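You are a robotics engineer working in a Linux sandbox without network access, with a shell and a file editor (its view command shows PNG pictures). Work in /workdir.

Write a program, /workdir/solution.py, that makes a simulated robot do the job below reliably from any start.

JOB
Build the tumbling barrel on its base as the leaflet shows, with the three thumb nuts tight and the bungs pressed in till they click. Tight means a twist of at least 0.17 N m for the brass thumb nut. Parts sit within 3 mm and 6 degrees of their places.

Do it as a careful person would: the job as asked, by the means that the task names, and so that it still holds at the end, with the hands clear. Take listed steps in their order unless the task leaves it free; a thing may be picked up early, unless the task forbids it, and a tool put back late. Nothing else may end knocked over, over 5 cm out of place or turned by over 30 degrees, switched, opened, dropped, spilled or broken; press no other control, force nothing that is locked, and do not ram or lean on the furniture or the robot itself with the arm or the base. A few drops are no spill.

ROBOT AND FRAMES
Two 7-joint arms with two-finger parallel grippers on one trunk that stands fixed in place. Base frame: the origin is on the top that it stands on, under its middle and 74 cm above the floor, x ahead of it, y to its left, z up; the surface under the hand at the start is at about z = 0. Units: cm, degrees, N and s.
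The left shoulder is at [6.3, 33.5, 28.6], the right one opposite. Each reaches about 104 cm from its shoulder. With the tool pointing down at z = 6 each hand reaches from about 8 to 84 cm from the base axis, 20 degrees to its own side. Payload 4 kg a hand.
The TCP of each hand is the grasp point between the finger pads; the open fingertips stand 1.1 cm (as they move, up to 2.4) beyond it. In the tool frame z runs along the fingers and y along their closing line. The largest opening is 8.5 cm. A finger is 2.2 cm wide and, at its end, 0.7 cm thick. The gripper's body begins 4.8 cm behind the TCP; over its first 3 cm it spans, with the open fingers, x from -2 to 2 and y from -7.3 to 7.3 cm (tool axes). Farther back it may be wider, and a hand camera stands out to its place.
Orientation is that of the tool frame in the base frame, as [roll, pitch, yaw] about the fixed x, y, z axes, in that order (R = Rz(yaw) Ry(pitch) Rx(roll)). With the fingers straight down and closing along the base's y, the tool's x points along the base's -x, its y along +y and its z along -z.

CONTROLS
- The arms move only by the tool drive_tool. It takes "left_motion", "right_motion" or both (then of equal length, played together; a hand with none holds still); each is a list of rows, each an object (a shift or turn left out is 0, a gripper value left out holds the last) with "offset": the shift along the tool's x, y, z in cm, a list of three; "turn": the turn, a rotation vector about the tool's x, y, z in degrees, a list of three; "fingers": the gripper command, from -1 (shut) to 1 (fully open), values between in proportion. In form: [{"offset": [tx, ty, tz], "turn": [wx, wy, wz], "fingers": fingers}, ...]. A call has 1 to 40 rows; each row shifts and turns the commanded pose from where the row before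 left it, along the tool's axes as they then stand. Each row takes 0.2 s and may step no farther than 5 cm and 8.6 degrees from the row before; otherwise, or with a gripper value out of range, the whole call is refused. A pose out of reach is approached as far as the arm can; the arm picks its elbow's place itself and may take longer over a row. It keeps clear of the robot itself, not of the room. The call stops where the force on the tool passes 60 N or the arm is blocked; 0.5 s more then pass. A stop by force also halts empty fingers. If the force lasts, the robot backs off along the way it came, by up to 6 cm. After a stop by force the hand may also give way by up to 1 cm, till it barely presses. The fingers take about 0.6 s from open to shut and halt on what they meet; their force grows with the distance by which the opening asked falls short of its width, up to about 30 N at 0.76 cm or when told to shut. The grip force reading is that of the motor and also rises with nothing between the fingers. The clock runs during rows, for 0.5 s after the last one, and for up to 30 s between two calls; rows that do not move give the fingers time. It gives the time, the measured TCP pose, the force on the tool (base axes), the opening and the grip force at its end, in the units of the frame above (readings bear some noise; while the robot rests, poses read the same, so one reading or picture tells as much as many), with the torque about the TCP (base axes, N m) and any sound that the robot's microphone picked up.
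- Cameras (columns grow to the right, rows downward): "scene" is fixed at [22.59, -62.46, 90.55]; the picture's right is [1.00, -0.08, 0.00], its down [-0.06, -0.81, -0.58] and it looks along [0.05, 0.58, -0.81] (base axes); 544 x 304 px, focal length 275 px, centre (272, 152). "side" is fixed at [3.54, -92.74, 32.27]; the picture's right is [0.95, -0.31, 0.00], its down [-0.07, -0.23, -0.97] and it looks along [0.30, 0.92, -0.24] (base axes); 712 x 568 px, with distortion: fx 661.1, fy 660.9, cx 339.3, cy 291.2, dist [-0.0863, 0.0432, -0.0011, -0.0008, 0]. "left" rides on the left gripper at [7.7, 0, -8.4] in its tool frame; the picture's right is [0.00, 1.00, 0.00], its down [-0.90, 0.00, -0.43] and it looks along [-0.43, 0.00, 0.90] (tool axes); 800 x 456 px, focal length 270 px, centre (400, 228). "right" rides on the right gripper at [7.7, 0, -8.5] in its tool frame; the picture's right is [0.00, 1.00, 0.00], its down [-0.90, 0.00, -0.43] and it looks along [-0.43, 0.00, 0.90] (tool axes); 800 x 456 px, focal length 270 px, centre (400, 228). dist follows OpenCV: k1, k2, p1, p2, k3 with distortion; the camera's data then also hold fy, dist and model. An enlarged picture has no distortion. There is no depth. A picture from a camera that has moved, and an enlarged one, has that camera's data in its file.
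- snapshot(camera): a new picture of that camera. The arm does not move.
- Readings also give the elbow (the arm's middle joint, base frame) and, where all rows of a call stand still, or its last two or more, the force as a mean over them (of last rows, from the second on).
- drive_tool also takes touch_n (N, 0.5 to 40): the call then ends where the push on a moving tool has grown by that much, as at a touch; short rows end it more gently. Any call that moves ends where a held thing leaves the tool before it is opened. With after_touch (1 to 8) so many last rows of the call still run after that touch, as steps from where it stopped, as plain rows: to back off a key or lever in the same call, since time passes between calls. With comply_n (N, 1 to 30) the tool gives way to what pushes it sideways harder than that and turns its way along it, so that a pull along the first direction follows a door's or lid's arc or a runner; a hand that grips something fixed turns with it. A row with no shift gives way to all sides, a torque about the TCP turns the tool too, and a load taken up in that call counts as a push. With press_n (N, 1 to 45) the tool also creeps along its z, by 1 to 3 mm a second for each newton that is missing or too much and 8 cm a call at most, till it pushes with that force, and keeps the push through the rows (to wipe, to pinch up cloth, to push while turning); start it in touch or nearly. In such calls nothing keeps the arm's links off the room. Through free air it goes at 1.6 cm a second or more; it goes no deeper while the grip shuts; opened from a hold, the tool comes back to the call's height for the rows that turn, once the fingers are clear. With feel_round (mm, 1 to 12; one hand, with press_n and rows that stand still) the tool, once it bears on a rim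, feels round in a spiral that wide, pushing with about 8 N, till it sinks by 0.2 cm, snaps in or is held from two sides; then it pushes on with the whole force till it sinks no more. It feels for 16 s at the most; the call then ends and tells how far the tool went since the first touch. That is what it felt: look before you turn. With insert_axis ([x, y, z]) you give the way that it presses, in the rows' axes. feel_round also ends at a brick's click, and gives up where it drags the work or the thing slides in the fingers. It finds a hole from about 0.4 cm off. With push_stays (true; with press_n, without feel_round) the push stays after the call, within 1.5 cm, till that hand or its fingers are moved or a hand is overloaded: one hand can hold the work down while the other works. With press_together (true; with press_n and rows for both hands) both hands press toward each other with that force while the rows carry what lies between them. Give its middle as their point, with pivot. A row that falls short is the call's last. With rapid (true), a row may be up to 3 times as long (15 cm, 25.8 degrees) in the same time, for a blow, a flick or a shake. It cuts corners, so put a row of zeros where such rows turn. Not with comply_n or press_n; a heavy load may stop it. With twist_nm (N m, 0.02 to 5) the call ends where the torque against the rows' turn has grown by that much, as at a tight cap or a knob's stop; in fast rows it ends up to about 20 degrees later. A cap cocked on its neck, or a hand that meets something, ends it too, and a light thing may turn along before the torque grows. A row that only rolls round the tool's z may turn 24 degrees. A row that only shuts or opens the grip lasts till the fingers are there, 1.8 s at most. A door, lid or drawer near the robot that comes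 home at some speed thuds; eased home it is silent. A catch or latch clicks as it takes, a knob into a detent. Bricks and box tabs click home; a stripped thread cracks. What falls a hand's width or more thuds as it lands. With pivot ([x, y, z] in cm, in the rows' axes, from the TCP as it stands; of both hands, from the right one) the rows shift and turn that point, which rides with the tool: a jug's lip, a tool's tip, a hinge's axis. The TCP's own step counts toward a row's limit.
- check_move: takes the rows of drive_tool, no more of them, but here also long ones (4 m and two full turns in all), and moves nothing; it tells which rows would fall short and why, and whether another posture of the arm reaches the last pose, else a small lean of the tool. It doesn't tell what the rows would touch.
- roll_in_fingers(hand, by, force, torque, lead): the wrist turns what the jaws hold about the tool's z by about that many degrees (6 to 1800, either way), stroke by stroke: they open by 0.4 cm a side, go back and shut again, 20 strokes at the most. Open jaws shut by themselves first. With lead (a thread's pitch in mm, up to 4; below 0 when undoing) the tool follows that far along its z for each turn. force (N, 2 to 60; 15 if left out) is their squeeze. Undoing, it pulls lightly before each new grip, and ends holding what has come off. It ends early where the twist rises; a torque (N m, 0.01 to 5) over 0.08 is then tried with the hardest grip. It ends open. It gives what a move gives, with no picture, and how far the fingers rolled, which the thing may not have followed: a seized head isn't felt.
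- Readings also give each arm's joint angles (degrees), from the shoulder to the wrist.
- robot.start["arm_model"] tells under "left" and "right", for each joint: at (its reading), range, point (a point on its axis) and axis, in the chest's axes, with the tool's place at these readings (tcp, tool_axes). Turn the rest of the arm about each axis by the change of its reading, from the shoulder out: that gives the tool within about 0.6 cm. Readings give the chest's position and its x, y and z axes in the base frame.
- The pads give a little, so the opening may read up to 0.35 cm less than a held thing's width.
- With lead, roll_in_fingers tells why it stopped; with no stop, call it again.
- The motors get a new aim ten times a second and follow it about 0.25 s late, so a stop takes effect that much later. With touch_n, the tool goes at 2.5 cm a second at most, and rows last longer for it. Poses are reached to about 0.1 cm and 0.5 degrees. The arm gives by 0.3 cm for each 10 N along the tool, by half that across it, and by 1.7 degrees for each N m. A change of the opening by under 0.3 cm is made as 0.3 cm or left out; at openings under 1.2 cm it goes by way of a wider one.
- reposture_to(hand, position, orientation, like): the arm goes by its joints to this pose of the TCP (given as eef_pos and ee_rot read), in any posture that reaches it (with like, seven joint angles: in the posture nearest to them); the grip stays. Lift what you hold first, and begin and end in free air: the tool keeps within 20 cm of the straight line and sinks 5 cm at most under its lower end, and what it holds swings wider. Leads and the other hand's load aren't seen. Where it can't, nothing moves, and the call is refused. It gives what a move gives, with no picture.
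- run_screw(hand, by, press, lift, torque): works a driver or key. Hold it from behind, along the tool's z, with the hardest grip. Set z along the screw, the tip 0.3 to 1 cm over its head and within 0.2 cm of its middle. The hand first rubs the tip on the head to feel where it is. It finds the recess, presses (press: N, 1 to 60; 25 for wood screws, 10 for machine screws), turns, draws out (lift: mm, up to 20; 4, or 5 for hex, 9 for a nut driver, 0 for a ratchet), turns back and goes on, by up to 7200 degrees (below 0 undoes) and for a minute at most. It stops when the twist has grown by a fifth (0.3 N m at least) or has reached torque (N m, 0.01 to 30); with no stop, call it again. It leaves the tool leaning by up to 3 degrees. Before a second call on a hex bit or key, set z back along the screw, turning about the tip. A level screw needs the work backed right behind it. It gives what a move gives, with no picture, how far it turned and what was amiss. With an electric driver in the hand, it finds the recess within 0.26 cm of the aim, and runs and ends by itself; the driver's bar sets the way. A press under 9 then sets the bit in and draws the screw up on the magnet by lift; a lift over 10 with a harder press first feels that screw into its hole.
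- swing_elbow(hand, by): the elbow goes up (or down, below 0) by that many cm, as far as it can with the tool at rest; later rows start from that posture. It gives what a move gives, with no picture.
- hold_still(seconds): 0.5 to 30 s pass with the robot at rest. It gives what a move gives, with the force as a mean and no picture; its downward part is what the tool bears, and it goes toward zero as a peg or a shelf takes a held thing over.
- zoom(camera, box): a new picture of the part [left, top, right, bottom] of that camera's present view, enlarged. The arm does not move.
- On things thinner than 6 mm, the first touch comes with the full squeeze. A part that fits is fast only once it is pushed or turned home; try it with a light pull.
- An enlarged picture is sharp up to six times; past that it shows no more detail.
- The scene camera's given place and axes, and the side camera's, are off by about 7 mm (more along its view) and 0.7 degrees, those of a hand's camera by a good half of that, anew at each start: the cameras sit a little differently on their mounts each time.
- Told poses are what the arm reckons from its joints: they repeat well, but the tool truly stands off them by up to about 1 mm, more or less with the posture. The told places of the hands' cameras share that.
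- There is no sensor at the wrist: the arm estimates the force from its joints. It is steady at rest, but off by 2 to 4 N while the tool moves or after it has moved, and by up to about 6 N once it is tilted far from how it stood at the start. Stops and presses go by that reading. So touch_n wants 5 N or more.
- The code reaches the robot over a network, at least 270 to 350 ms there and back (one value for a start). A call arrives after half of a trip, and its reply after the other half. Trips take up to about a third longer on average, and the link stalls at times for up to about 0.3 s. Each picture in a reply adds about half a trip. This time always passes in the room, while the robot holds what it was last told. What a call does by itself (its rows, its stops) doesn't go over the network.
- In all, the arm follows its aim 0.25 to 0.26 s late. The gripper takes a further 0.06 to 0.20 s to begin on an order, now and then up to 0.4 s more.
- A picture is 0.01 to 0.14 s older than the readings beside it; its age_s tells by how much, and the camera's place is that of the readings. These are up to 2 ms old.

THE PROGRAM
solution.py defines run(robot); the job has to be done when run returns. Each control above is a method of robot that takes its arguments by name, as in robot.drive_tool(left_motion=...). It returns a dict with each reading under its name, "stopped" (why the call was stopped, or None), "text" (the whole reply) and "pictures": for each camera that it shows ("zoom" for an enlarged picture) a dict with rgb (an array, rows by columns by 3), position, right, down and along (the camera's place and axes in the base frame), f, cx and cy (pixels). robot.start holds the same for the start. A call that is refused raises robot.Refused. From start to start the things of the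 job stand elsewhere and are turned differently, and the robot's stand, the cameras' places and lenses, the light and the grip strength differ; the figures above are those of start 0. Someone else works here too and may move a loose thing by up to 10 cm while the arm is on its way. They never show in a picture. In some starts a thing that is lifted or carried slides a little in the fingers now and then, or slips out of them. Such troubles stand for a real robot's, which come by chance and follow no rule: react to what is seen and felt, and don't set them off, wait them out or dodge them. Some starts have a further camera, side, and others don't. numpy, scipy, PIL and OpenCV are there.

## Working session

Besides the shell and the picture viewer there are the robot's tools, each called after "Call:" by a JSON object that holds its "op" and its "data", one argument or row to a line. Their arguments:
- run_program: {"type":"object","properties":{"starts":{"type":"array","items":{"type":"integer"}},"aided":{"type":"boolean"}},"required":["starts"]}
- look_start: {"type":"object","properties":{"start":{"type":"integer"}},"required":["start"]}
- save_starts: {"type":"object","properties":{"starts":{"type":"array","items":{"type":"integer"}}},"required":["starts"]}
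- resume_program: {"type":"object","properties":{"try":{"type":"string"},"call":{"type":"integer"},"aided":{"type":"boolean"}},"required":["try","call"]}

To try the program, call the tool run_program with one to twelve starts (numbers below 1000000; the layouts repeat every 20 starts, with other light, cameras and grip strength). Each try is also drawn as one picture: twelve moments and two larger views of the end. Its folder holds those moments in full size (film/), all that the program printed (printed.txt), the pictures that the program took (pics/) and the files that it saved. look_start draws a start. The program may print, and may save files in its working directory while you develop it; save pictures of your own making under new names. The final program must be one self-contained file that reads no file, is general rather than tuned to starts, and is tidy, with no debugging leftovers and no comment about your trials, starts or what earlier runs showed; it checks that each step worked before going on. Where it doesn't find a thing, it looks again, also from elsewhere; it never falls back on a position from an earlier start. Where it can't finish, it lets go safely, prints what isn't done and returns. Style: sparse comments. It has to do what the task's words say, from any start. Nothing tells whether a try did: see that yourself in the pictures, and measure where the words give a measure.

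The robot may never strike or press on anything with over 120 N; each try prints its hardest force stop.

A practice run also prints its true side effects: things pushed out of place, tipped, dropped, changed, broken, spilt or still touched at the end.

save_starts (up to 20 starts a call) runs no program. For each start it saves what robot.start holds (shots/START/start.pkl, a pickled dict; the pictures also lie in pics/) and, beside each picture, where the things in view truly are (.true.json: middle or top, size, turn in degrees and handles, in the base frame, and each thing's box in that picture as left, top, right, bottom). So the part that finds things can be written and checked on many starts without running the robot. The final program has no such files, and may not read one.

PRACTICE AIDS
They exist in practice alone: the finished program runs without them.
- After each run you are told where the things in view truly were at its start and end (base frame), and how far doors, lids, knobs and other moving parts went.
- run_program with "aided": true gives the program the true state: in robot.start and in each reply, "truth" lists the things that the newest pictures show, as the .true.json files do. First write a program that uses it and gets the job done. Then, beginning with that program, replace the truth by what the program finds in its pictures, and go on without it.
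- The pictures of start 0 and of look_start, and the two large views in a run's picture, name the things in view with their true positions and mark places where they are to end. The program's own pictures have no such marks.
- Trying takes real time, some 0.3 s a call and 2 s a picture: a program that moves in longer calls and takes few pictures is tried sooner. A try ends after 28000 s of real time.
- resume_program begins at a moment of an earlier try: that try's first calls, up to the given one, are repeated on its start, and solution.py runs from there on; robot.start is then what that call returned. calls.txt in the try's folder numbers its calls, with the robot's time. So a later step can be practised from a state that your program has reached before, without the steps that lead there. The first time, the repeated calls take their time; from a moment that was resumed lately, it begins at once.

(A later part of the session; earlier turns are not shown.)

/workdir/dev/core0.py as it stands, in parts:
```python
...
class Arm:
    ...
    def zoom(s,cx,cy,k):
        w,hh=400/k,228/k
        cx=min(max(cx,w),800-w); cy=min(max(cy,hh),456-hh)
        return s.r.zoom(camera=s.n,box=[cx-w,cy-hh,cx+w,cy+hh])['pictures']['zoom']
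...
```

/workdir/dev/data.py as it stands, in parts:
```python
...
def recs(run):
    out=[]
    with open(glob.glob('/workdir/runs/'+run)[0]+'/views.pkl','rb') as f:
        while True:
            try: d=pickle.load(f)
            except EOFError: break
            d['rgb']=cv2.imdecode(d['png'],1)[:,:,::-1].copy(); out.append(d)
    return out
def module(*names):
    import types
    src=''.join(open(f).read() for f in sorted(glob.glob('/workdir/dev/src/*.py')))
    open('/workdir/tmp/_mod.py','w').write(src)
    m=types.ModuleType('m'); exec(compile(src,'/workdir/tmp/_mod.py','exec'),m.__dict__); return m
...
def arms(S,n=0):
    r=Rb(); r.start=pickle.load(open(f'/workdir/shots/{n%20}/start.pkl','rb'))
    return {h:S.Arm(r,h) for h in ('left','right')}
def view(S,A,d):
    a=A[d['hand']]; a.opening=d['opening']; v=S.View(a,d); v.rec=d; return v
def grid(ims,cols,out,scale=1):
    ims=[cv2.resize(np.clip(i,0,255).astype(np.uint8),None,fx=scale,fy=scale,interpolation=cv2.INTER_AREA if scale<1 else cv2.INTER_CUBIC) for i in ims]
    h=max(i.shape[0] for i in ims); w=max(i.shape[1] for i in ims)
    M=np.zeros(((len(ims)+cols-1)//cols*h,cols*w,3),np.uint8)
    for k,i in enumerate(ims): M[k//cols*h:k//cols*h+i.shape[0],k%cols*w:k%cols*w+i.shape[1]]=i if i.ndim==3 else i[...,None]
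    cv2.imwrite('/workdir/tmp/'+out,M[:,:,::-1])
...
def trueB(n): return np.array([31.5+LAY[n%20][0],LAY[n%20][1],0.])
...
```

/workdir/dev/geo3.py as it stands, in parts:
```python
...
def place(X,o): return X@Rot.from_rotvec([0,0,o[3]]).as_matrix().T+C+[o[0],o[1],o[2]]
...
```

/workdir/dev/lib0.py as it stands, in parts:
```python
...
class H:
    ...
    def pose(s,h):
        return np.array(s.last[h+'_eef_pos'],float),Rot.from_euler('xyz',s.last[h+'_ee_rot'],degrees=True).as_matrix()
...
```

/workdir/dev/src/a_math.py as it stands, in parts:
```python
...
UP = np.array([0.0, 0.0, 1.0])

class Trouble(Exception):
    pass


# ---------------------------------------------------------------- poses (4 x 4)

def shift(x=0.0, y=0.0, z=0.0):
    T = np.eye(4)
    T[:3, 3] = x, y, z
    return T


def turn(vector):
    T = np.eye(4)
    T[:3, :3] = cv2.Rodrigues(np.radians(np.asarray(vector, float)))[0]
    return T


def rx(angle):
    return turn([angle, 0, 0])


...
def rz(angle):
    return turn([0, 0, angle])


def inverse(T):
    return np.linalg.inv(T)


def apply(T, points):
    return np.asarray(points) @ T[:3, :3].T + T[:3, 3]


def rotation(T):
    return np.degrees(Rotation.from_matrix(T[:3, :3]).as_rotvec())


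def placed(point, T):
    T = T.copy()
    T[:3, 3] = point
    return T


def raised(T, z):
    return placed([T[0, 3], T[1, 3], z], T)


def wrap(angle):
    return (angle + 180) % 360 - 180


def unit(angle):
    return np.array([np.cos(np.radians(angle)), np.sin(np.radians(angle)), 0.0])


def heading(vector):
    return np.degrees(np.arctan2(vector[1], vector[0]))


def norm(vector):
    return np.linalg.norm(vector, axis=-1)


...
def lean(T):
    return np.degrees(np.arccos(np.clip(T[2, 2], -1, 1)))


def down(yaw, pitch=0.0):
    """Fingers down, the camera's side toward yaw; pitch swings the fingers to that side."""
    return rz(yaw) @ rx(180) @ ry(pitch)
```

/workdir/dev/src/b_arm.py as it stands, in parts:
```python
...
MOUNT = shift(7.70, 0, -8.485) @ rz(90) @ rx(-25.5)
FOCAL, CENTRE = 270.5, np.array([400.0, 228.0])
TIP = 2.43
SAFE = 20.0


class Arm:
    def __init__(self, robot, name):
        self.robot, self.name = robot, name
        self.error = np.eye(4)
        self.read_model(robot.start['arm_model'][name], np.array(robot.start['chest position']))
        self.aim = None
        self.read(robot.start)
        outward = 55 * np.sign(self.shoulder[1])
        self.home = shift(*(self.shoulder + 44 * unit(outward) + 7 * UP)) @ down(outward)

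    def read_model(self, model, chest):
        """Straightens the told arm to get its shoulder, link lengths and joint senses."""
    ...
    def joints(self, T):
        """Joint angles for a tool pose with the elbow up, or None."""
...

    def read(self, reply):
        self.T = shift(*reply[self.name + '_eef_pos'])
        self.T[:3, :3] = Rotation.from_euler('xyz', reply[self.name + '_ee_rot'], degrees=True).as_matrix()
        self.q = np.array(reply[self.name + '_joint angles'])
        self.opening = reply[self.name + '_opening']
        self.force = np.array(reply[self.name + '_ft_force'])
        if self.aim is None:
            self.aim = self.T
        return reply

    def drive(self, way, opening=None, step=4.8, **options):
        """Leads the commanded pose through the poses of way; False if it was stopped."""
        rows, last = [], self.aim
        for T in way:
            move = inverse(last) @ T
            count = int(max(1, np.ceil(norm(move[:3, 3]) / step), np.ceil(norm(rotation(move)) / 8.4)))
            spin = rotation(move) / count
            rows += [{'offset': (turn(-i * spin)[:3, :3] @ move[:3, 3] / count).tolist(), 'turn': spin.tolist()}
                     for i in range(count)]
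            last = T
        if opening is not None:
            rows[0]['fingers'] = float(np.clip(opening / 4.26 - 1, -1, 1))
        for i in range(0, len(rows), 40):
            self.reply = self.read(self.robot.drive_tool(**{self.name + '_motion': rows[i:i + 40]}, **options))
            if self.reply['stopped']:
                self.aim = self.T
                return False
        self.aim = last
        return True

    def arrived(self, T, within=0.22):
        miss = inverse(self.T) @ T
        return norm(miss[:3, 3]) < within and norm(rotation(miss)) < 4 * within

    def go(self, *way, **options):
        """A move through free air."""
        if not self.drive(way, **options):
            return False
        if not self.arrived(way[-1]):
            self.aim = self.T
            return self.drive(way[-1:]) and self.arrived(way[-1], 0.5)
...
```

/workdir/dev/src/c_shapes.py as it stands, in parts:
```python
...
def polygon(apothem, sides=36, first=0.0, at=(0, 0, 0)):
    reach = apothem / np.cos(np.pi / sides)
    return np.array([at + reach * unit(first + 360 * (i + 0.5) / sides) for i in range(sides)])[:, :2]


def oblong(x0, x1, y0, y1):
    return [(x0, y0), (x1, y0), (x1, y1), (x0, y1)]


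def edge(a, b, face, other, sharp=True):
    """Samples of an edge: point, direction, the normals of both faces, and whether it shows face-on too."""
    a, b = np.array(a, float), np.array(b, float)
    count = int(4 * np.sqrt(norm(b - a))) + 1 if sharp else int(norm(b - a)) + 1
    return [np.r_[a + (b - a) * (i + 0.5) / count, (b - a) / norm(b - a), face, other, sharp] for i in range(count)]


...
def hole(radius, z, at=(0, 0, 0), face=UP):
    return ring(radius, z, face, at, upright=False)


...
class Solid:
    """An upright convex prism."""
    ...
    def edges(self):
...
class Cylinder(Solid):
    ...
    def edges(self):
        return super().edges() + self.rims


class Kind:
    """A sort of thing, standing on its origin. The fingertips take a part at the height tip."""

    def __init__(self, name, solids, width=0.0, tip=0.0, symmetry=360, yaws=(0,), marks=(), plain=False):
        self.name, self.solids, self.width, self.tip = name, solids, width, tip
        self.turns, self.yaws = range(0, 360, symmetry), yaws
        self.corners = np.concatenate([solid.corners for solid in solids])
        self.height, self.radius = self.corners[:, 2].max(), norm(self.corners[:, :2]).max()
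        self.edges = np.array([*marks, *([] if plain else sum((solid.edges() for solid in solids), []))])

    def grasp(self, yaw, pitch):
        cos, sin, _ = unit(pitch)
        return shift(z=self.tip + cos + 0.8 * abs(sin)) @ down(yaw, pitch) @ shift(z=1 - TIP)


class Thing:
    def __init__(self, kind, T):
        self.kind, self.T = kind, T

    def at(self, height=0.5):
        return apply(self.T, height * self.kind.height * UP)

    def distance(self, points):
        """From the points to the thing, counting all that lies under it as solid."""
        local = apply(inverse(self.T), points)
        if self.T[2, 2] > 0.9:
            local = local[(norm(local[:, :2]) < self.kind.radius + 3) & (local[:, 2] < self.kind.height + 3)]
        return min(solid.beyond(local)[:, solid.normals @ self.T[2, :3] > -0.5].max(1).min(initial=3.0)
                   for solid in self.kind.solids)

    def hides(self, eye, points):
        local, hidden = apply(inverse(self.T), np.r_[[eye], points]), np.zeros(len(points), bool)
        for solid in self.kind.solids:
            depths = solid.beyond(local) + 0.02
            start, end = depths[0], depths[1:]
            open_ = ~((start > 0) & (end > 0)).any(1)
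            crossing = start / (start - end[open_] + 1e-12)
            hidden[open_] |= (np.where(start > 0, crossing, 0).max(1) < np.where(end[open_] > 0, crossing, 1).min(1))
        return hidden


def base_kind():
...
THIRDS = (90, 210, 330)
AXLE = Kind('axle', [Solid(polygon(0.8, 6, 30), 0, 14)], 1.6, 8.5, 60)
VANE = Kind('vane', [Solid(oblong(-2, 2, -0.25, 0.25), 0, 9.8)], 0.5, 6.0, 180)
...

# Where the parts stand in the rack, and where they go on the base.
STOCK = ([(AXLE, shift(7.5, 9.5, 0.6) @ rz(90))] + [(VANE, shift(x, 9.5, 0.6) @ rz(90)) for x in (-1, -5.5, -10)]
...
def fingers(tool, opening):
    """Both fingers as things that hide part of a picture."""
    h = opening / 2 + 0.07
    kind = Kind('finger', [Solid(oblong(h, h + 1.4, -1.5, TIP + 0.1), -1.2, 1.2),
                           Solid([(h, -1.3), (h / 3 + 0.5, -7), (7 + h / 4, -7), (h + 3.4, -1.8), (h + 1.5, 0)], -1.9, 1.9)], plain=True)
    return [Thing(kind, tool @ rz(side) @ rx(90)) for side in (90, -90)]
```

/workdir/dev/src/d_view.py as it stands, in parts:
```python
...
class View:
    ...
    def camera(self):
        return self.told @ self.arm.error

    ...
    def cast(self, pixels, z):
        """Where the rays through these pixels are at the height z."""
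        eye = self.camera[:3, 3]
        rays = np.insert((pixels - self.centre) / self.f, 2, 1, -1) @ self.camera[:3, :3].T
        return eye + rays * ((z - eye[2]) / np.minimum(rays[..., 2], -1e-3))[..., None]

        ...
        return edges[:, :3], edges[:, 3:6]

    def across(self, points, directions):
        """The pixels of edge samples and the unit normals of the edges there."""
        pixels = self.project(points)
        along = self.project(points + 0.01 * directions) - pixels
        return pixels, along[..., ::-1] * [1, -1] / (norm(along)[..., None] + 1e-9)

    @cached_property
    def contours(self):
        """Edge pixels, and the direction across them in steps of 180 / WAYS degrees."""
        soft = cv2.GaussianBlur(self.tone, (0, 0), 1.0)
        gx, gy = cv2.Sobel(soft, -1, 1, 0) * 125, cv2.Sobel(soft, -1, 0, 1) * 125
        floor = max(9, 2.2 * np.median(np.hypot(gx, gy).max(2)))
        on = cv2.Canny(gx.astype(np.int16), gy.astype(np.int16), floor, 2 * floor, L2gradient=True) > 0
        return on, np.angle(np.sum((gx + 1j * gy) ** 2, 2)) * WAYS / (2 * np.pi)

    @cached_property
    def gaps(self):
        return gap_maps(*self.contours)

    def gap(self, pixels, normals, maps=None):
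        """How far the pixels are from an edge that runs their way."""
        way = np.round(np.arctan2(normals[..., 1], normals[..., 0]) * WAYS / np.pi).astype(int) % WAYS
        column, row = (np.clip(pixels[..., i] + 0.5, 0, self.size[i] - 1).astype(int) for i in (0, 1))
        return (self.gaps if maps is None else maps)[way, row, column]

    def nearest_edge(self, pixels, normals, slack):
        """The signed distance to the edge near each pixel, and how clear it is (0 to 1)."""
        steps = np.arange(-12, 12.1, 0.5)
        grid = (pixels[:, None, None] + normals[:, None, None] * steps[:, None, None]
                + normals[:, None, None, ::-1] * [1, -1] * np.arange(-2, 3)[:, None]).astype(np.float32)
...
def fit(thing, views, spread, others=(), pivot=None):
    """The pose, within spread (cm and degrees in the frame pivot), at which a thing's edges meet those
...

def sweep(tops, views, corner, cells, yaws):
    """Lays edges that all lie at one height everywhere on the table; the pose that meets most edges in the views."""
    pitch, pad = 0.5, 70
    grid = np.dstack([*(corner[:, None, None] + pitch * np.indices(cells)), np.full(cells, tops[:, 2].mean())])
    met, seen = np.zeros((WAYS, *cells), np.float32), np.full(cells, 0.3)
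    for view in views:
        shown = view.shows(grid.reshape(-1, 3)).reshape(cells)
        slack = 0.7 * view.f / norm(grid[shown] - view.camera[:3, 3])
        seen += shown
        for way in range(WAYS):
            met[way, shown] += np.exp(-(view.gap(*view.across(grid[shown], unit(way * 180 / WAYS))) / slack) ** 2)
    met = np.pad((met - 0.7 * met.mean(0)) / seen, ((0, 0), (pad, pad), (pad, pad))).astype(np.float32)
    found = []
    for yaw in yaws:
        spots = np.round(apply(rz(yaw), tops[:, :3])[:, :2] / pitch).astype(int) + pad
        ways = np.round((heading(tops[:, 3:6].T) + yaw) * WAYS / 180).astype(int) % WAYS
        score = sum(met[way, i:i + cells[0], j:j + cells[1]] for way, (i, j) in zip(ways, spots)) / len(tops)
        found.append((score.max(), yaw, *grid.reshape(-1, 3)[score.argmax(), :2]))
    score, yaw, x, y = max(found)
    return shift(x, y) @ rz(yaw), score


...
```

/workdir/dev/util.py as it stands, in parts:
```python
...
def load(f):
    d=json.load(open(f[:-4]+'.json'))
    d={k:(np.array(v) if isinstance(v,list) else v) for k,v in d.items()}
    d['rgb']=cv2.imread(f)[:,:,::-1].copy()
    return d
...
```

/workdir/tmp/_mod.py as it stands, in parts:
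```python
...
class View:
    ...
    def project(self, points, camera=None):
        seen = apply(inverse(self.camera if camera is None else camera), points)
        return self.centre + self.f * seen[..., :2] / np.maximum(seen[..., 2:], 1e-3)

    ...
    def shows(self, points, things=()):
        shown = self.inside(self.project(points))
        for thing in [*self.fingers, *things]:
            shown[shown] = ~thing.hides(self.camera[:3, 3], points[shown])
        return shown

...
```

View /workdir/tmp/m1.png

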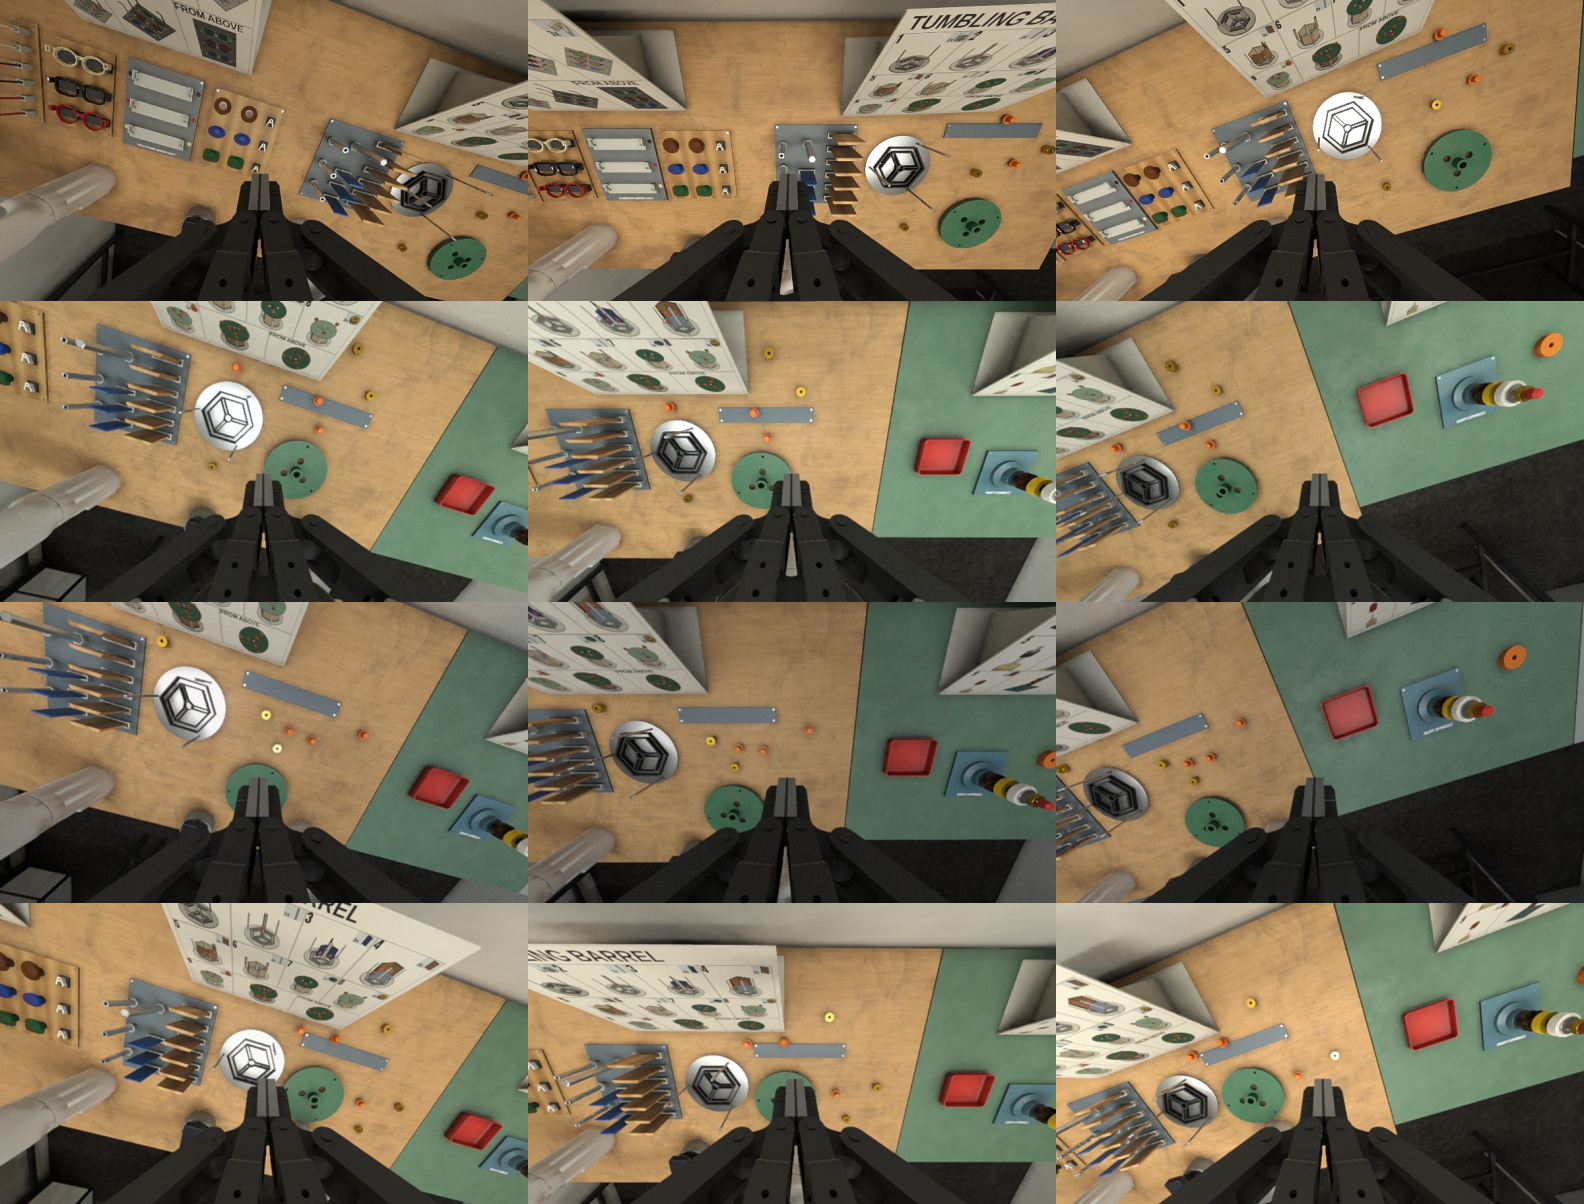

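```bash
cd /workdir && git add -A dev >/dev/null 2>&1; git -c user.name=r -c user.email=r@r commit -qm "dev modules" ; python3 - <<'E'
import json,glob
f=sorted(glob.glob('/workdir/shots/0/pics/*right*.true.json')+glob.glob('/workdir/shots/0/*right*.true.json'))
print(f)
t=json.load(open(f[0]))
seen=set()
for x in (t if isinstance(t,list) else t['things']):
    if x['name'] not in seen: seen.add(x['name']); print(x)
E
python3 - <<'E'
import sys; sys.path.insert(0,'/workdir/dev')
from data import *
S=module()
ims=[]
for n in (22,25,33,36,21,29):
    R=recs('01[45]_start%d'%n); A=arms(S,n); V=[view(S,A,r) for r in R if r['tag']=='survey']
    B=trueB(n)
    g=np.dstack([*np.meshgrid(B[0]+np.arange(45,-45,-.25),B[1]+np.arange(60,-70,-.25),indexing='ij'),np.zeros((360,520))])
    acc=[]
    for v in V:
        p=v.project(g).astype(np.float32); im=cv2.remap(v.rgb,p,None,cv2.INTER_LINEAR); im[~v.shows(g.reshape(-1,3)).reshape(g.shape[:2])]=np.nan; acc.append(im)
    im=np.nan_to_num(np.nanmedian(acc,0)).astype(np.uint8).copy()
    for x in range(-40,41,10): cv2.line(im,(0,(45-x)*4),(8,(45-x)*4),(255,255,0))
    cv2.rectangle(im,((60-42)*4,(45-36)*4),((60+56)*4,(45+24)*4),(0,255,255))
    ims.append(im)
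grid(ims,3,'m1.png',1)
E
```

```text
['/workdir/shots/0/pics/000_right.true.json']
{'name': 'wooden stave', 'centre': [21.5, 18.0, 5.6], 'size': [6.8, 0.8, 10.0], 'yaw': -90.0, 'tilt': 0, 'foot_top_z': [0.6, 10.6], 'box': [526, 0, 640, 24]}
{'name': 'blue vane', 'centre': [21.5, 27.5, 5.5], 'size': [4.0, 0.5, 9.8], 'yaw': -90.0, 'tilt': 0, 'foot_top_z': [0.6, 10.4], 'box': [620, 0, 723, 22]}
{'name': 'six-sided axle', 'centre': [39.0, 27.5, 7.6], 'size': [1.8, 1.6, 14.0], 'yaw': -90.0, 'tilt': 0, 'foot_top_z': [0.6, 14.6], 'box': [587, 164, 680, 205]}
{'name': 'spacer tube', 'centre': [24.5, 34.4, 5.6], 'size': [1.4, 1.4, 10.0], 'yaw': -90.0, 'tilt': 0, 'foot_top_z': [0.6, 10.6], 'box': [681, 24, 784, 52]}
{'name': 'green end plate', 'centre': [23.4, -25.3, 1.9], 'size': [19.4, 19.4, 3.8], 'yaw': -86.0, 'tilt': 0, 'foot_top_z': [0.0, 3.8], 'box': [104, 0, 277, 126]}
{'name': 'brass thumb nut', 'centre': [54.3, -25.1, 0.8], 'size': [2.5, 2.5, 1.5], 'yaw': 86.0, 'tilt': 0, 'foot_top_z': [0.0, 1.5], 'box': [246, 249, 263, 265]}
{'name': 'orange bung', 'centre': [43.5, -43.7, 1.2], 'size': [2.7, 2.7, 2.4], 'yaw': 137.0, 'tilt': 0, 'foot_top_z': [0.0, 2.4], 'box': [105, 189, 131, 206]}bash: git: command not found
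<stdin>:12: RuntimeWarning: All-NaN slice encountered
```

View /workdir/tmp/m1.png

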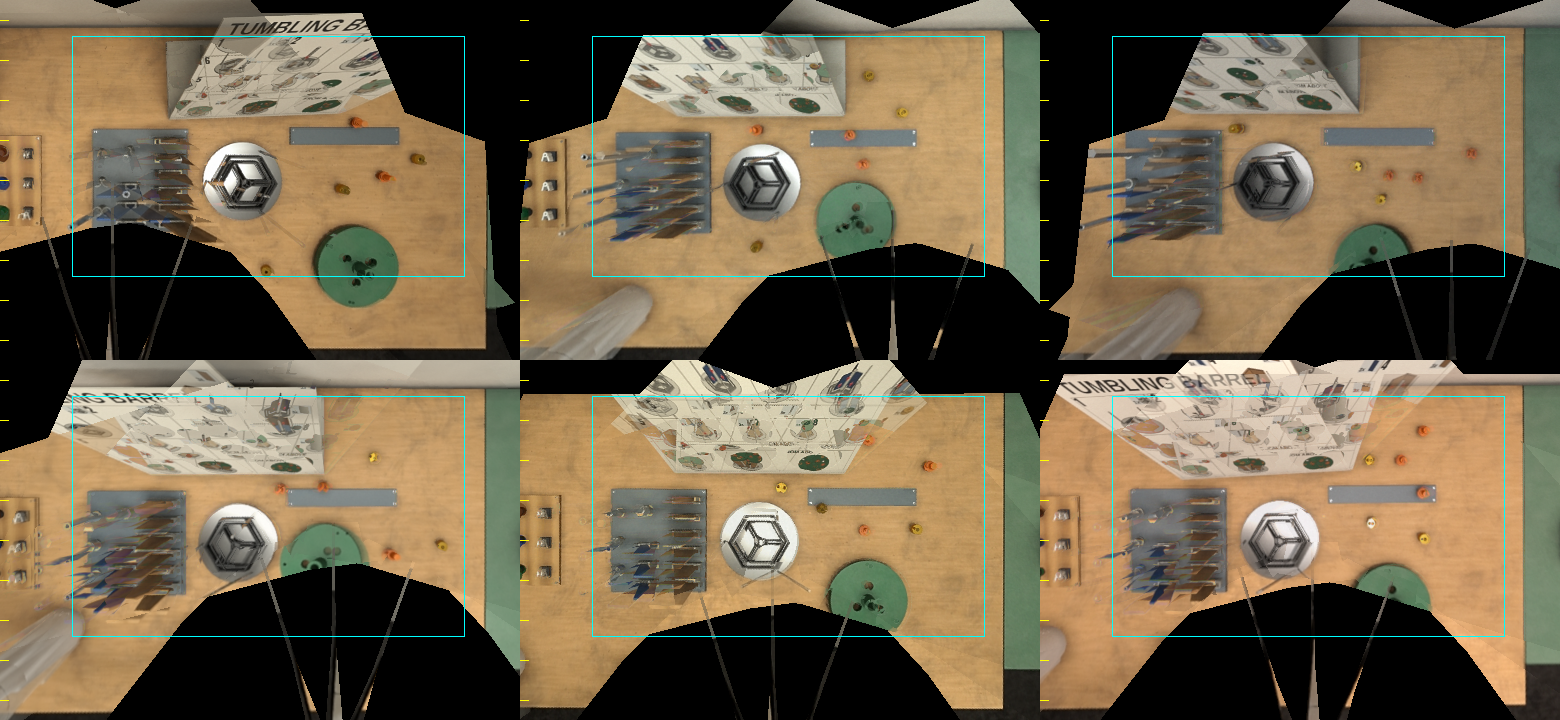

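```bash
cd /workdir && mkdir -p bak && cp -r dev/src bak/src0 && python3 - <<'E'
import re
p='/workdir/dev/src/a_math.py'; s=open(p).read()
s=s.replace('''class Trouble(Exception):
    pass
''','''class Trouble(Exception):
    """The job can't go on."""


class Setback(Exception):
    """A step went wrong and may be tried again."""
''')
open(p,'w').write(s)

p='/workdir/dev/src/b_arm.py'; s=open(p).read()
s=s.replace("SAFE = 20.0\n","WIDE = 8.5\n")
s=s.replace("""        self.error = np.eye(4)
        self.read_model(robot.start['arm_model'][name], np.array(robot.start['chest position']))
        self.aim = None
        self.read(robot.start)
""","""        self.error, self.wood, self.load = np.eye(4), None, None
        self.read_model(robot.start['arm_model'][name], np.array(robot.start['chest position']))
        self.read(robot.start)
        self.aim = self.T
""")
a=s.index("    def read(self, reply)"); 
s=s[:a]+'''    def read(self, reply):
        self.reply = reply
        self.T = shift(*reply[self.name + '_eef_pos'])
        self.T[:3, :3] = Rotation.from_euler('xyz', reply[self.name + '_ee_rot'], degrees=True).as_matrix()
        self.q = np.array(reply[self.name + '_joint angles'])
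        self.opening = reply[self.name + '_opening']

    def drive(self, way, opening=None, step=4.8, **options):
        """Leads the commanded pose through the poses of way; False if it was stopped."""
        rows, last, free = [], self.aim, True
        for T in way:
            move = inverse(last) @ T
            count = int(max(1, np.ceil(norm(move[:3, 3]) / step), np.ceil(norm(rotation(move)) / 8.4)))
            spin = rotation(move) / count
            rows += [{'offset': (turn(-i * spin)[:3, :3] @ move[:3, 3] / count).tolist(), 'turn': spin.tolist()}
                     for i in range(count)]
            last = T
        if opening is not None:
            rows[0]['fingers'] = float(np.clip(opening / 4.26 - 1, -1, 1))
        while rows and free:
            self.read(self.robot.drive_tool(**{self.name + '_motion': rows[:40]}, **options))
            rows, free = rows[40:], not self.reply['stopped'] and 'out of reach' not in self.reply['text']
        if 'as far along as the tool got' in self.reply['text']:
            self.aim = raised(last, self.T[2, 3])
        else:
            self.aim = last if free else self.T
        if self.load and self.opening < self.load.kind.width / 2:
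            raise Setback('it slipped out of the fingers')
        return free

    def arrived(self, T, within=0.22):
        miss = inverse(self.T) @ T
        return norm(miss[:3, 3]) < within and norm(rotation(miss)) < 4 * within

    def go(self, *way, **options):
        """A move through free air."""
        free = self.drive(way, **options)
        if free and not self.arrived(way[-1]):
            self.aim = self.T
            free = self.drive(way[-1:]) and self.arrived(way[-1], 0.6)
        if not free:
            raise Setback('the arm was held up')

    def grip(self, opening):
        self.drive([self.aim], opening=opening)

    def polar(self, T):
        """Azimuth and radius round the shoulder, height, wrist turn and lean of a tool pose."""
        radial = T[:3, 3] - self.shoulder
        local = rz(-heading(radial)) @ placed([0, 0, 0], T)
        axis = np.cross(-UP, local[:3, 2])
        tilt = axis / max(norm(axis), 1e-9) * (180 - lean(local))
        return np.r_[heading(radial), norm(radial[:2]), T[2, 3], heading((turn(-tilt) @ local)[:, 0]), tilt]

    def way(self, T, height, bulge=0):
        """From above the hand to above T, round the shoulder and without winding the wrist past its end."""
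        first, last = (self.polar(raised(end, max(height, end[2, 3]))) for end in (self.aim, T))
        wound = -self.q[6] * self.sense[6]
        first[3] = wound + wrap(first[3] - wound)
        change = last - first
        count = int(max(norm([np.radians(change[0]) * max(first[1], last[1]), abs(change[1]) + 3 * abs(bulge), change[2]]) / 4.5,
                        norm([abs(change[0] + change[3]), *change[4:]]) / 7.8)) + 2
        steps = np.linspace(first, last, count)
        steps[:, 1] += bulge * np.sin(np.linspace(0, np.pi, count))
        return [raised(shift(*(self.shoulder + radius * unit(azimuth))), z) @ rz(azimuth) @ turn(tilt) @ down(wrist)
                for azimuth, radius, z, wrist, *tilt in steps]

    def twisted(self):
        q = self.joints(self.T)
        return q is not None and max(abs(wrap(self.q - q))[[0, 2, 6]]) > 40

    def reposture(self):
        T = self.aim
        self.read(self.robot.reposture_to(
            hand=self.name, position=T[:3, 3].tolist(), like=self.joints(self.T).tolist(),
            orientation=Rotation.from_matrix(T[:3, :3]).as_euler('xyz', degrees=True).tolist()))
        self.aim = T if self.arrived(T) else self.T

    def picture(self, points=None):
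        """The whole view, or one enlarged to show the points."""
        if points is None:
            return View(self, self.robot.snapshot(camera=self.name)['pictures'][self.name])
        seen = apply(inverse(self.T @ MOUNT @ self.error), points)
        pixels = np.clip(CENTRE + FOCAL * seen[:, :2] / np.maximum(seen[:, 2:], 1e-3), 0, 2 * CENTRE)
        half = CENTRE * np.clip(np.max((np.ptp(pixels, axis=0) / 2 + 10) / CENTRE), 1 / 5, 1)
        middle = np.clip((pixels.min(0) + pixels.max(0)) / 2, half, 2 * CENTRE - half)
        box = np.clip(np.r_[middle - half, middle + half], 0, np.r_[2 * CENTRE, 2 * CENTRE])
        return View(self, self.robot.zoom(camera=self.name, box=box.tolist())['pictures']['zoom'])
'''
open(p,'w').write(s)

p='/workdir/dev/src/c_shapes.py'; s=open(p).read()
s=s.replace("count = int(4 * np.sqrt(norm(b - a))) + 1 if sharp else int(norm(b - a)) + 1","count = 8 if sharp else int(norm(b - a)) + 2")
a=s.index("class Kind:"); b=s.index("class Thing:")
s=s[:a]+'''class Kind:
    """A sort of thing, standing on its origin. The fingertips take a part at the height tip, where it is width
    wide. It meets its seat entry above its place. hues bounds its red-green and green-blue against the bench's."""

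    def __init__(self, name, solids, width=0.0, tip=0.0, entry=1.4, symmetry=360, yaws=(0,), hues=None, marks=(), plain=False):
        self.name, self.solids, self.width, self.tip, self.entry = name, solids, width, tip, entry
        self.turns, self.yaws, self.hues = range(0, 360, symmetry), yaws, hues
        self.corners = np.concatenate([solid.corners for solid in solids])
        self.height, self.radius = self.corners[:, 2].max(), norm(self.corners[:, :2]).max()
        self.edges = np.array([*marks, *([] if plain else sum((solid.edges() for solid in solids), []))])

    def grasp(self, yaw, pitch):
        cos, sin, _ = unit(pitch)
        return shift(z=self.tip + cos + 0.8 * abs(sin)) @ down(yaw, pitch) @ shift(z=1 - TIP)


'''+s[b:]
s=s.replace('''    def distance(self, points):''','''    def corners(self):
        return apply(self.T, self.kind.corners)

    def distance(self, points):''')
a=s.index("AXLE = Kind"); b=s.index("# Where the parts stand")
s=s[:a]+'''AXLE = Kind('axle', [Solid(polygon(0.8, 6, 30), 0.15, 13.85), Solid(polygon(0.65, 6, 30), 0, 14)], 1.6, 8.5, symmetry=60)
VANE = Kind('vane', [Solid(oblong(-2, 2, -0.25, 0.25), 0.03, 9.8)], 0.5, 6.0, symmetry=180)
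STAVE = Kind('stave', [Solid([(-2.94, -0.4), (2.94, -0.4), (3.4, 0.4), (-3.4, 0.4)], 0, 10)], 0.8, 8.5, yaws=(0, 180))
TUBE = Kind('tube', [Cylinder(0.7, 0.03, 10)], 1.4, 5.2, 11.6, 15)
PLATE = Kind('plate', [Solid(polygon(6.45, 6), 0, 0.8), Cylinder(9.7, 0.8, 1.6), Cylinder(1.7, 1.6, 3.8)],
             3.4, 1.75, 4.8, 120, range(90, 210, 15), ((-2, -0.3), (-0.33, 0.3)),
             sum((hole(0.45, 1.6, 8.5 * unit(angle)) + hole(1.05, 1.6, 3.6 * unit(angle)) for angle in THIRDS), []))
NUT = Kind('nut', [Cylinder(0.7, 0, 0.45), Cylinder(1.25, 0.45, 1.5)], 2.5, 0.5, 0.8, 15, hues=((-0.25, 0.3), (0.2, 3)),
           marks=hole(0.4, 1.5) + hole(0.4, 0, face=-UP))
BUNG = Kind('bung', [Cylinder(1.05, 0, 0.7), Cylinder(1.35, 0.7, 1.0), Cylinder(0.8, 1.0, 2.4)], 1.6, 1.18, 0.7, 15,
            hues=((0.22, 0), (2, 3)))
BASE = base_kind()
ROD = Kind('rod', [Cylinder(0.3, 9, 12.3), Cylinder(0.22, 12.3, 12.4)])
LEAFLET = Kind('leaflet', [Solid([(0, 0), (22, 0), (20.2, 26.6)], -21.2, 21.2), Solid(oblong(21.5, 40, 0, 90), -90, 90)])
STRIP = Kind('strip', [Solid(oblong(8.7, 13, -38.7, -12), 0, 0.4)])
COLUMN = Kind('column', [Cylinder(5.5, 0, 20), Cylinder(8, 20, 36)])
BENCH = (-41, -59), (37, 47)

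'''+s[b:]
s=s.replace("    h = opening / 2 + 0.07\n","    h = opening / 2 + 0.07 if opening > 0.3 else -0.1\n")
open(p,'w').write(s)

p='/workdir/dev/src/d_view.py'; s=open(p).read()
s=s.replace('''    @cached_property
    def contours(self):''','''    @cached_property
    def hues(self):
        return -np.diff(np.log(cv2.GaussianBlur(self.rgb, (0, 0), 0.8) + 10))

    def hues_at(self, points):
        return self.hues[tuple(self.project(points).astype(int).T[::-1])]

    def patches(self, kind):
        """The middle pixel and the area of each patch that has the kind's colour."""
        mask = cv2.inRange(self.hues - self.arm.wood, *kind.hues)
        mask = cv2.morphologyEx(mask, cv2.MORPH_CLOSE, np.ones((3, 3), np.uint8))
        _, _, stats, middles = cv2.connectedComponentsWithStats(mask)
        return [(middle, area) for middle, area in zip(middles[1:], stats[1:, 4]) if area > 20]

    @cached_property
    def contours(self):''')
s=s.replace('''def sweep(tops, views, corner, cells, yaws):''','''def best_fit(kind, guesses, views, others, pivot=None):
    """The best fit from guesses (pose, spread, handicap) and its share of edges met."""
    fits = [(*fit(Thing(kind, T), views, spread, others, pivot), handicap) for T, spread, handicap in guesses]
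    return max(fits, key=lambda found: found[1] - found[2])[:2]


def sweep(tops, views, yaws):''')
s=s.replace("    pitch, pad = 0.5, 70\n","    pitch, pad, corner, cells = 0.5, 70, np.array([5, -100]), (140, 320)\n")
open(p,'w').write(s)
E
cat > dev/t5.py <<'E'
import sys,time; sys.path.insert(0,'/workdir/dev')
from data import *
S=module()
ims=[]
for n in range(20,40):
    R=recs('01[45]_start%d'%n); A=arms(S,n); V=[view(S,A,r) for r in R if r['tag']=='survey']
    B=S.Thing(S.BASE,S.shift(*trueB(n))); K=S.Thing(S.RACK,B.T@S.shift(0,18)); L=S.Thing(S.LEAFLET,B.T@S.shift(16.3)@S.rx(90))
    things=[B,K,L]+[S.Thing(k,K.T@T) for k,T in S.STOCK]
    ring=S.apply(B.T,[r*S.unit(a) for r in (11,12.5,14) for a in range(0,360,10)])
    A['right'].wood=np.median(np.concatenate([v.hues_at(ring[v.shows(ring,things)]) for v in V]),0)
    out=[]
    for k in (S.NUT,S.BUNG,S.PLATE):
        pts=[]
        for i,v in enumerate(V):
            for m,a in v.patches(k):
                p=v.cast(m,k.height/2); l=p-trueB(n)
                ar=a*(S.norm(p-v.camera[:3,3])/v.f)**2*((p-v.camera[:3,3])@v.camera[:3,2]/S.norm(p-v.camera[:3,3]))**3
                if np.all(l[:2]>S.BENCH[0]) and np.all(l[:2]<S.BENCH[1]) and v.shows(p[None],things)[0] and ar>.1*np.pi*k.radius**2:
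                    for q in pts:
                        if S.norm(q[0]-l)<k.radius+1: q[1].append(round(ar/(np.pi*k.radius**2),1)); break
                    else: pts.append([l,[round(ar/(np.pi*k.radius**2),1)]])
        out.append('%s %d '%(k.name,len(pts))+' '.join('(%d,%d)%s'%(*q[0][:2],','.join(map(str,q[1]))) for q in pts))
    print(n,A['right'].wood,*out,sep=' | ')
E
python3 dev/t5.py
```

```text
20 | [0.27 0.42] | nut 3 (22,-25)1.1,0.9,1.0 (22,-32)1.1,1.0,1.0 (7,-33)0.8,0.8,0.8 | bung 3 (13,-35)0.9,0.8,0.9 (11,-44)0.8,0.5,0.8 (-3,-43)0.8,0.7,0.7 | plate 1 (-6,-26)0.6,0.7
21 | [0.22 0.4 ] | nut 3 (13,-5)1.1,1.1 (7,-15)0.9,0.8,0.9 (2,-38)0.8,1.0 | bung 4 (18,-41)0.9,0.9,0.9 (2,-25)0.9,0.7,0.6 (3,-36)0.1 (24,-26)0.8,0.9 | plate 1 (-13,-25)0.7,0.8,0.7
22 | [0.23 0.39] | nut 3 (-1,-25)0.6,0.8,1.1 (5,-44)0.6,0.9 (-21,-6)0.9,1.0 | bung 4 (14,-26)0.5,0.9,0.9 (1,-34)0.9,0.9,0.9 (-1,-22)0.2,0.1 (5,-42)0.2,0.1 | plate 1 (-19,-26)0.5,0.6,0.7
23 | [0.26 0.41] | nut 3 (23,-30)1.0,1.1,1.0 (7,-22)0.8,0.8,0.8 (10,-41)1.0 | bung 3 (12,-2)0.7,0.6,0.9 (4,-36)0.7,0.5,0.7 (-5,-43)0.7,0.6,0.5 | plate 1 (-8,-21)0.8,0.8
24 | [0.27 0.4 ] | nut 3 (21,-33)0.9,1.1,1.1 (12,-34)0.9,1.0,1.0 (1,-34)1.0,1.1 | bung 4 (28,-41)1.0,0.9,1.0 (21,-32)0.1 (6,-22)0.9,0.8,0.8 (0,-44)0.9,0.9,0.8 | plate 1 (-13,-26)0.6
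25 | [0.19 0.35] | nut 3 (26,-27)1.0,1.0,1.0 (16,-35)1.0,1.0,1.0 (-16,0)0.9,0.8,0.8 | bung 3 (12,0)0.8,0.9,0.9 (11,-22)0.7,0.7,0.8 (4,-25)0.7,0.6,0.8 | plate 1 (-8,-23)0.7,0.6,0.7
26 | [0.22 0.35] | nut 3 (24,-34)1.0,1.1,1.1 (14,-18)0.9,1.0,0.9 (4,-13)1.1 | bung 3 (18,-29)0.9,0.9,0.9 (20,-47)0.9,0.9,0.9 (14,-48)0.9,0.9,0.9 | plate 1 (-12,-21)0.8,0.8
27 | [0.24 0.38] | nut 3 (13,9)1.1,0.9 (20,-25)0.9,1.1,1.1 (17,-33)0.9,1.2,1.1 | bung 4 (13,-10)0.8,0.9,1.0 (16,-32)0.1 (18,-44)0.9,0.9,0.9 (4,-35)0.9,0.8,0.8 | plate 1 (-9,-24)0.7,0.7,0.8
28 | [0.26 0.32] | nut 3 (19,-25)1.1,1.1,1.0 (-6,-41)0.9,1.0 (9,-12)1.0 | bung 3 (20,-34)0.8,0.7,0.9 (15,-45)0.8,0.6,0.8 (0,-39)0.7,0.6,0.4 | plate 1 (-4,-22)0.8,0.8
29 | [0.27 0.35] | nut 3 (4,-22)1.0 (0,-35)0.8,1.0 (19,-22)1.1 | bung 3 (27,-34)0.8,0.9,0.9 (20,-29)0.8,0.8,0.9 (12,-34)0.7,0.5,0.4 | plate 1 (-12,-26)0.5
30 | [0.21 0.34] | nut 3 (19,-27)1.0,1.1,1.0 (19,-35)1.0,1.1,1.1 (18,-40)1.1,0.8,1.1 | bung 3 (13,-24)0.9,0.9,0.9 (5,-43)0.8,0.7,0.6 (-3,-49)0.8,0.7,0.4 | plate 1 (-5,-21)0.8,0.7,0.8
31 | [0.22 0.29] | nut 3 (27,-35)1.0,1.0,1.0 (18,-29)1.0,1.1,1.0 (5,-20)0.6,0.2,1.0 | bung 3 (8,-26)0.8,0.8,0.9 (-9,-40)0.8,0.6,0.8 (28,-24)0.9,0.9 | plate 1 (-10,-27)0.6,0.7
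32 | [0.27 0.39] | nut 3 (17,-38)1.0,1.1,1.0 (9,-13)1.0,1.0 (-16,-1)0.8 | bung 3 (20,-26)0.9,0.9,0.9 (10,-24)0.7,0.6,0.7 (10,-44)0.9,0.8,0.9 | plate 1 (-9,-26)0.8,0.4,0.8
33 | [0.21 0.32] | nut 3 (12,9)1.1,0.9,0.6 (3,-20)0.2,1.1,1.0 (-4,-25)1.0,0.9 | bung 4 (1,-27)0.8,0.7,0.9 (6,-47)0.9,0.7,0.8 (0,-34)0.8,0.7,0.8 (12,9)0.2 | plate 1 (-19,-24)0.7
34 | [0.22 0.31] | nut 3 (23,-35)0.8,1.0,1.0 (21,-30)0.8,1.1,1.0 (20,-45)0.2 | bung 4 (23,-34)0.1 (20,-44)0.9,0.6,0.7 (-14,-10)0.8,0.7 (-14,-1)0.7 | plate 1 (-12,-30)0.7,0.8,0.7
35 | [0.24 0.32] | nut 4 (30,-30)0.1 (11,-16)0.8,0.8 (-1,-36)1.0 (-9,-38)1.0,1.0,1.0 | bung 3 (21,-29)0.9,0.9,0.9 (13,-38)0.9,0.9,0.9 (4,-35)0.7,0.5,0.7 | plate 1 (-5,-21)0.8,0.6,0.8
36 | [0.22 0.35] | nut 2 (20,-33)1.0,1.1 (0,-50)0.8,0.9 | bung 3 (13,-10)0.8,0.7,0.9 (13,-20)0.8,0.8,0.9 (-3,-37)0.8,0.7 | plate 1 (-4,-21)0.8
37 | [0.27 0.36] | nut 3 (11,-17)0.9,0.9 (14,-28)0.4,1.0,1.0 (13,-34)1.0,0.9,1.0 | bung 4 (18,-30)0.9,0.9,0.9 (22,-44)1.0,0.9,1.0 (15,-28)0.4 (5,-50)1.0,0.9,0.5 | plate 1 (-8,-32)0.8,0.7,0.8
38 | [0.36 0.44] | nut 2 (8,-21)0.9 (0,-15)1.1,0.3,1.1 | bung 3 (19,-32)0.9,0.8,0.9 (14,-49)0.8,0.9,0.8 (7,-39)0.8,0.8,0.9 | plate 1 (-12,-26)0.4
39 | [0.24 0.38] | nut 3 (21,-24)1.0,1.0,1.0 (4,-39)1.0 (-7,-44)0.9,1.0 | bung 3 (27,-31)0.9,0.9,0.9 (15,-40)0.9,0.8,0.9 (11,-27)0.7,0.6,0.7 | plate 1 (-12,-24)0.8,0.8
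```

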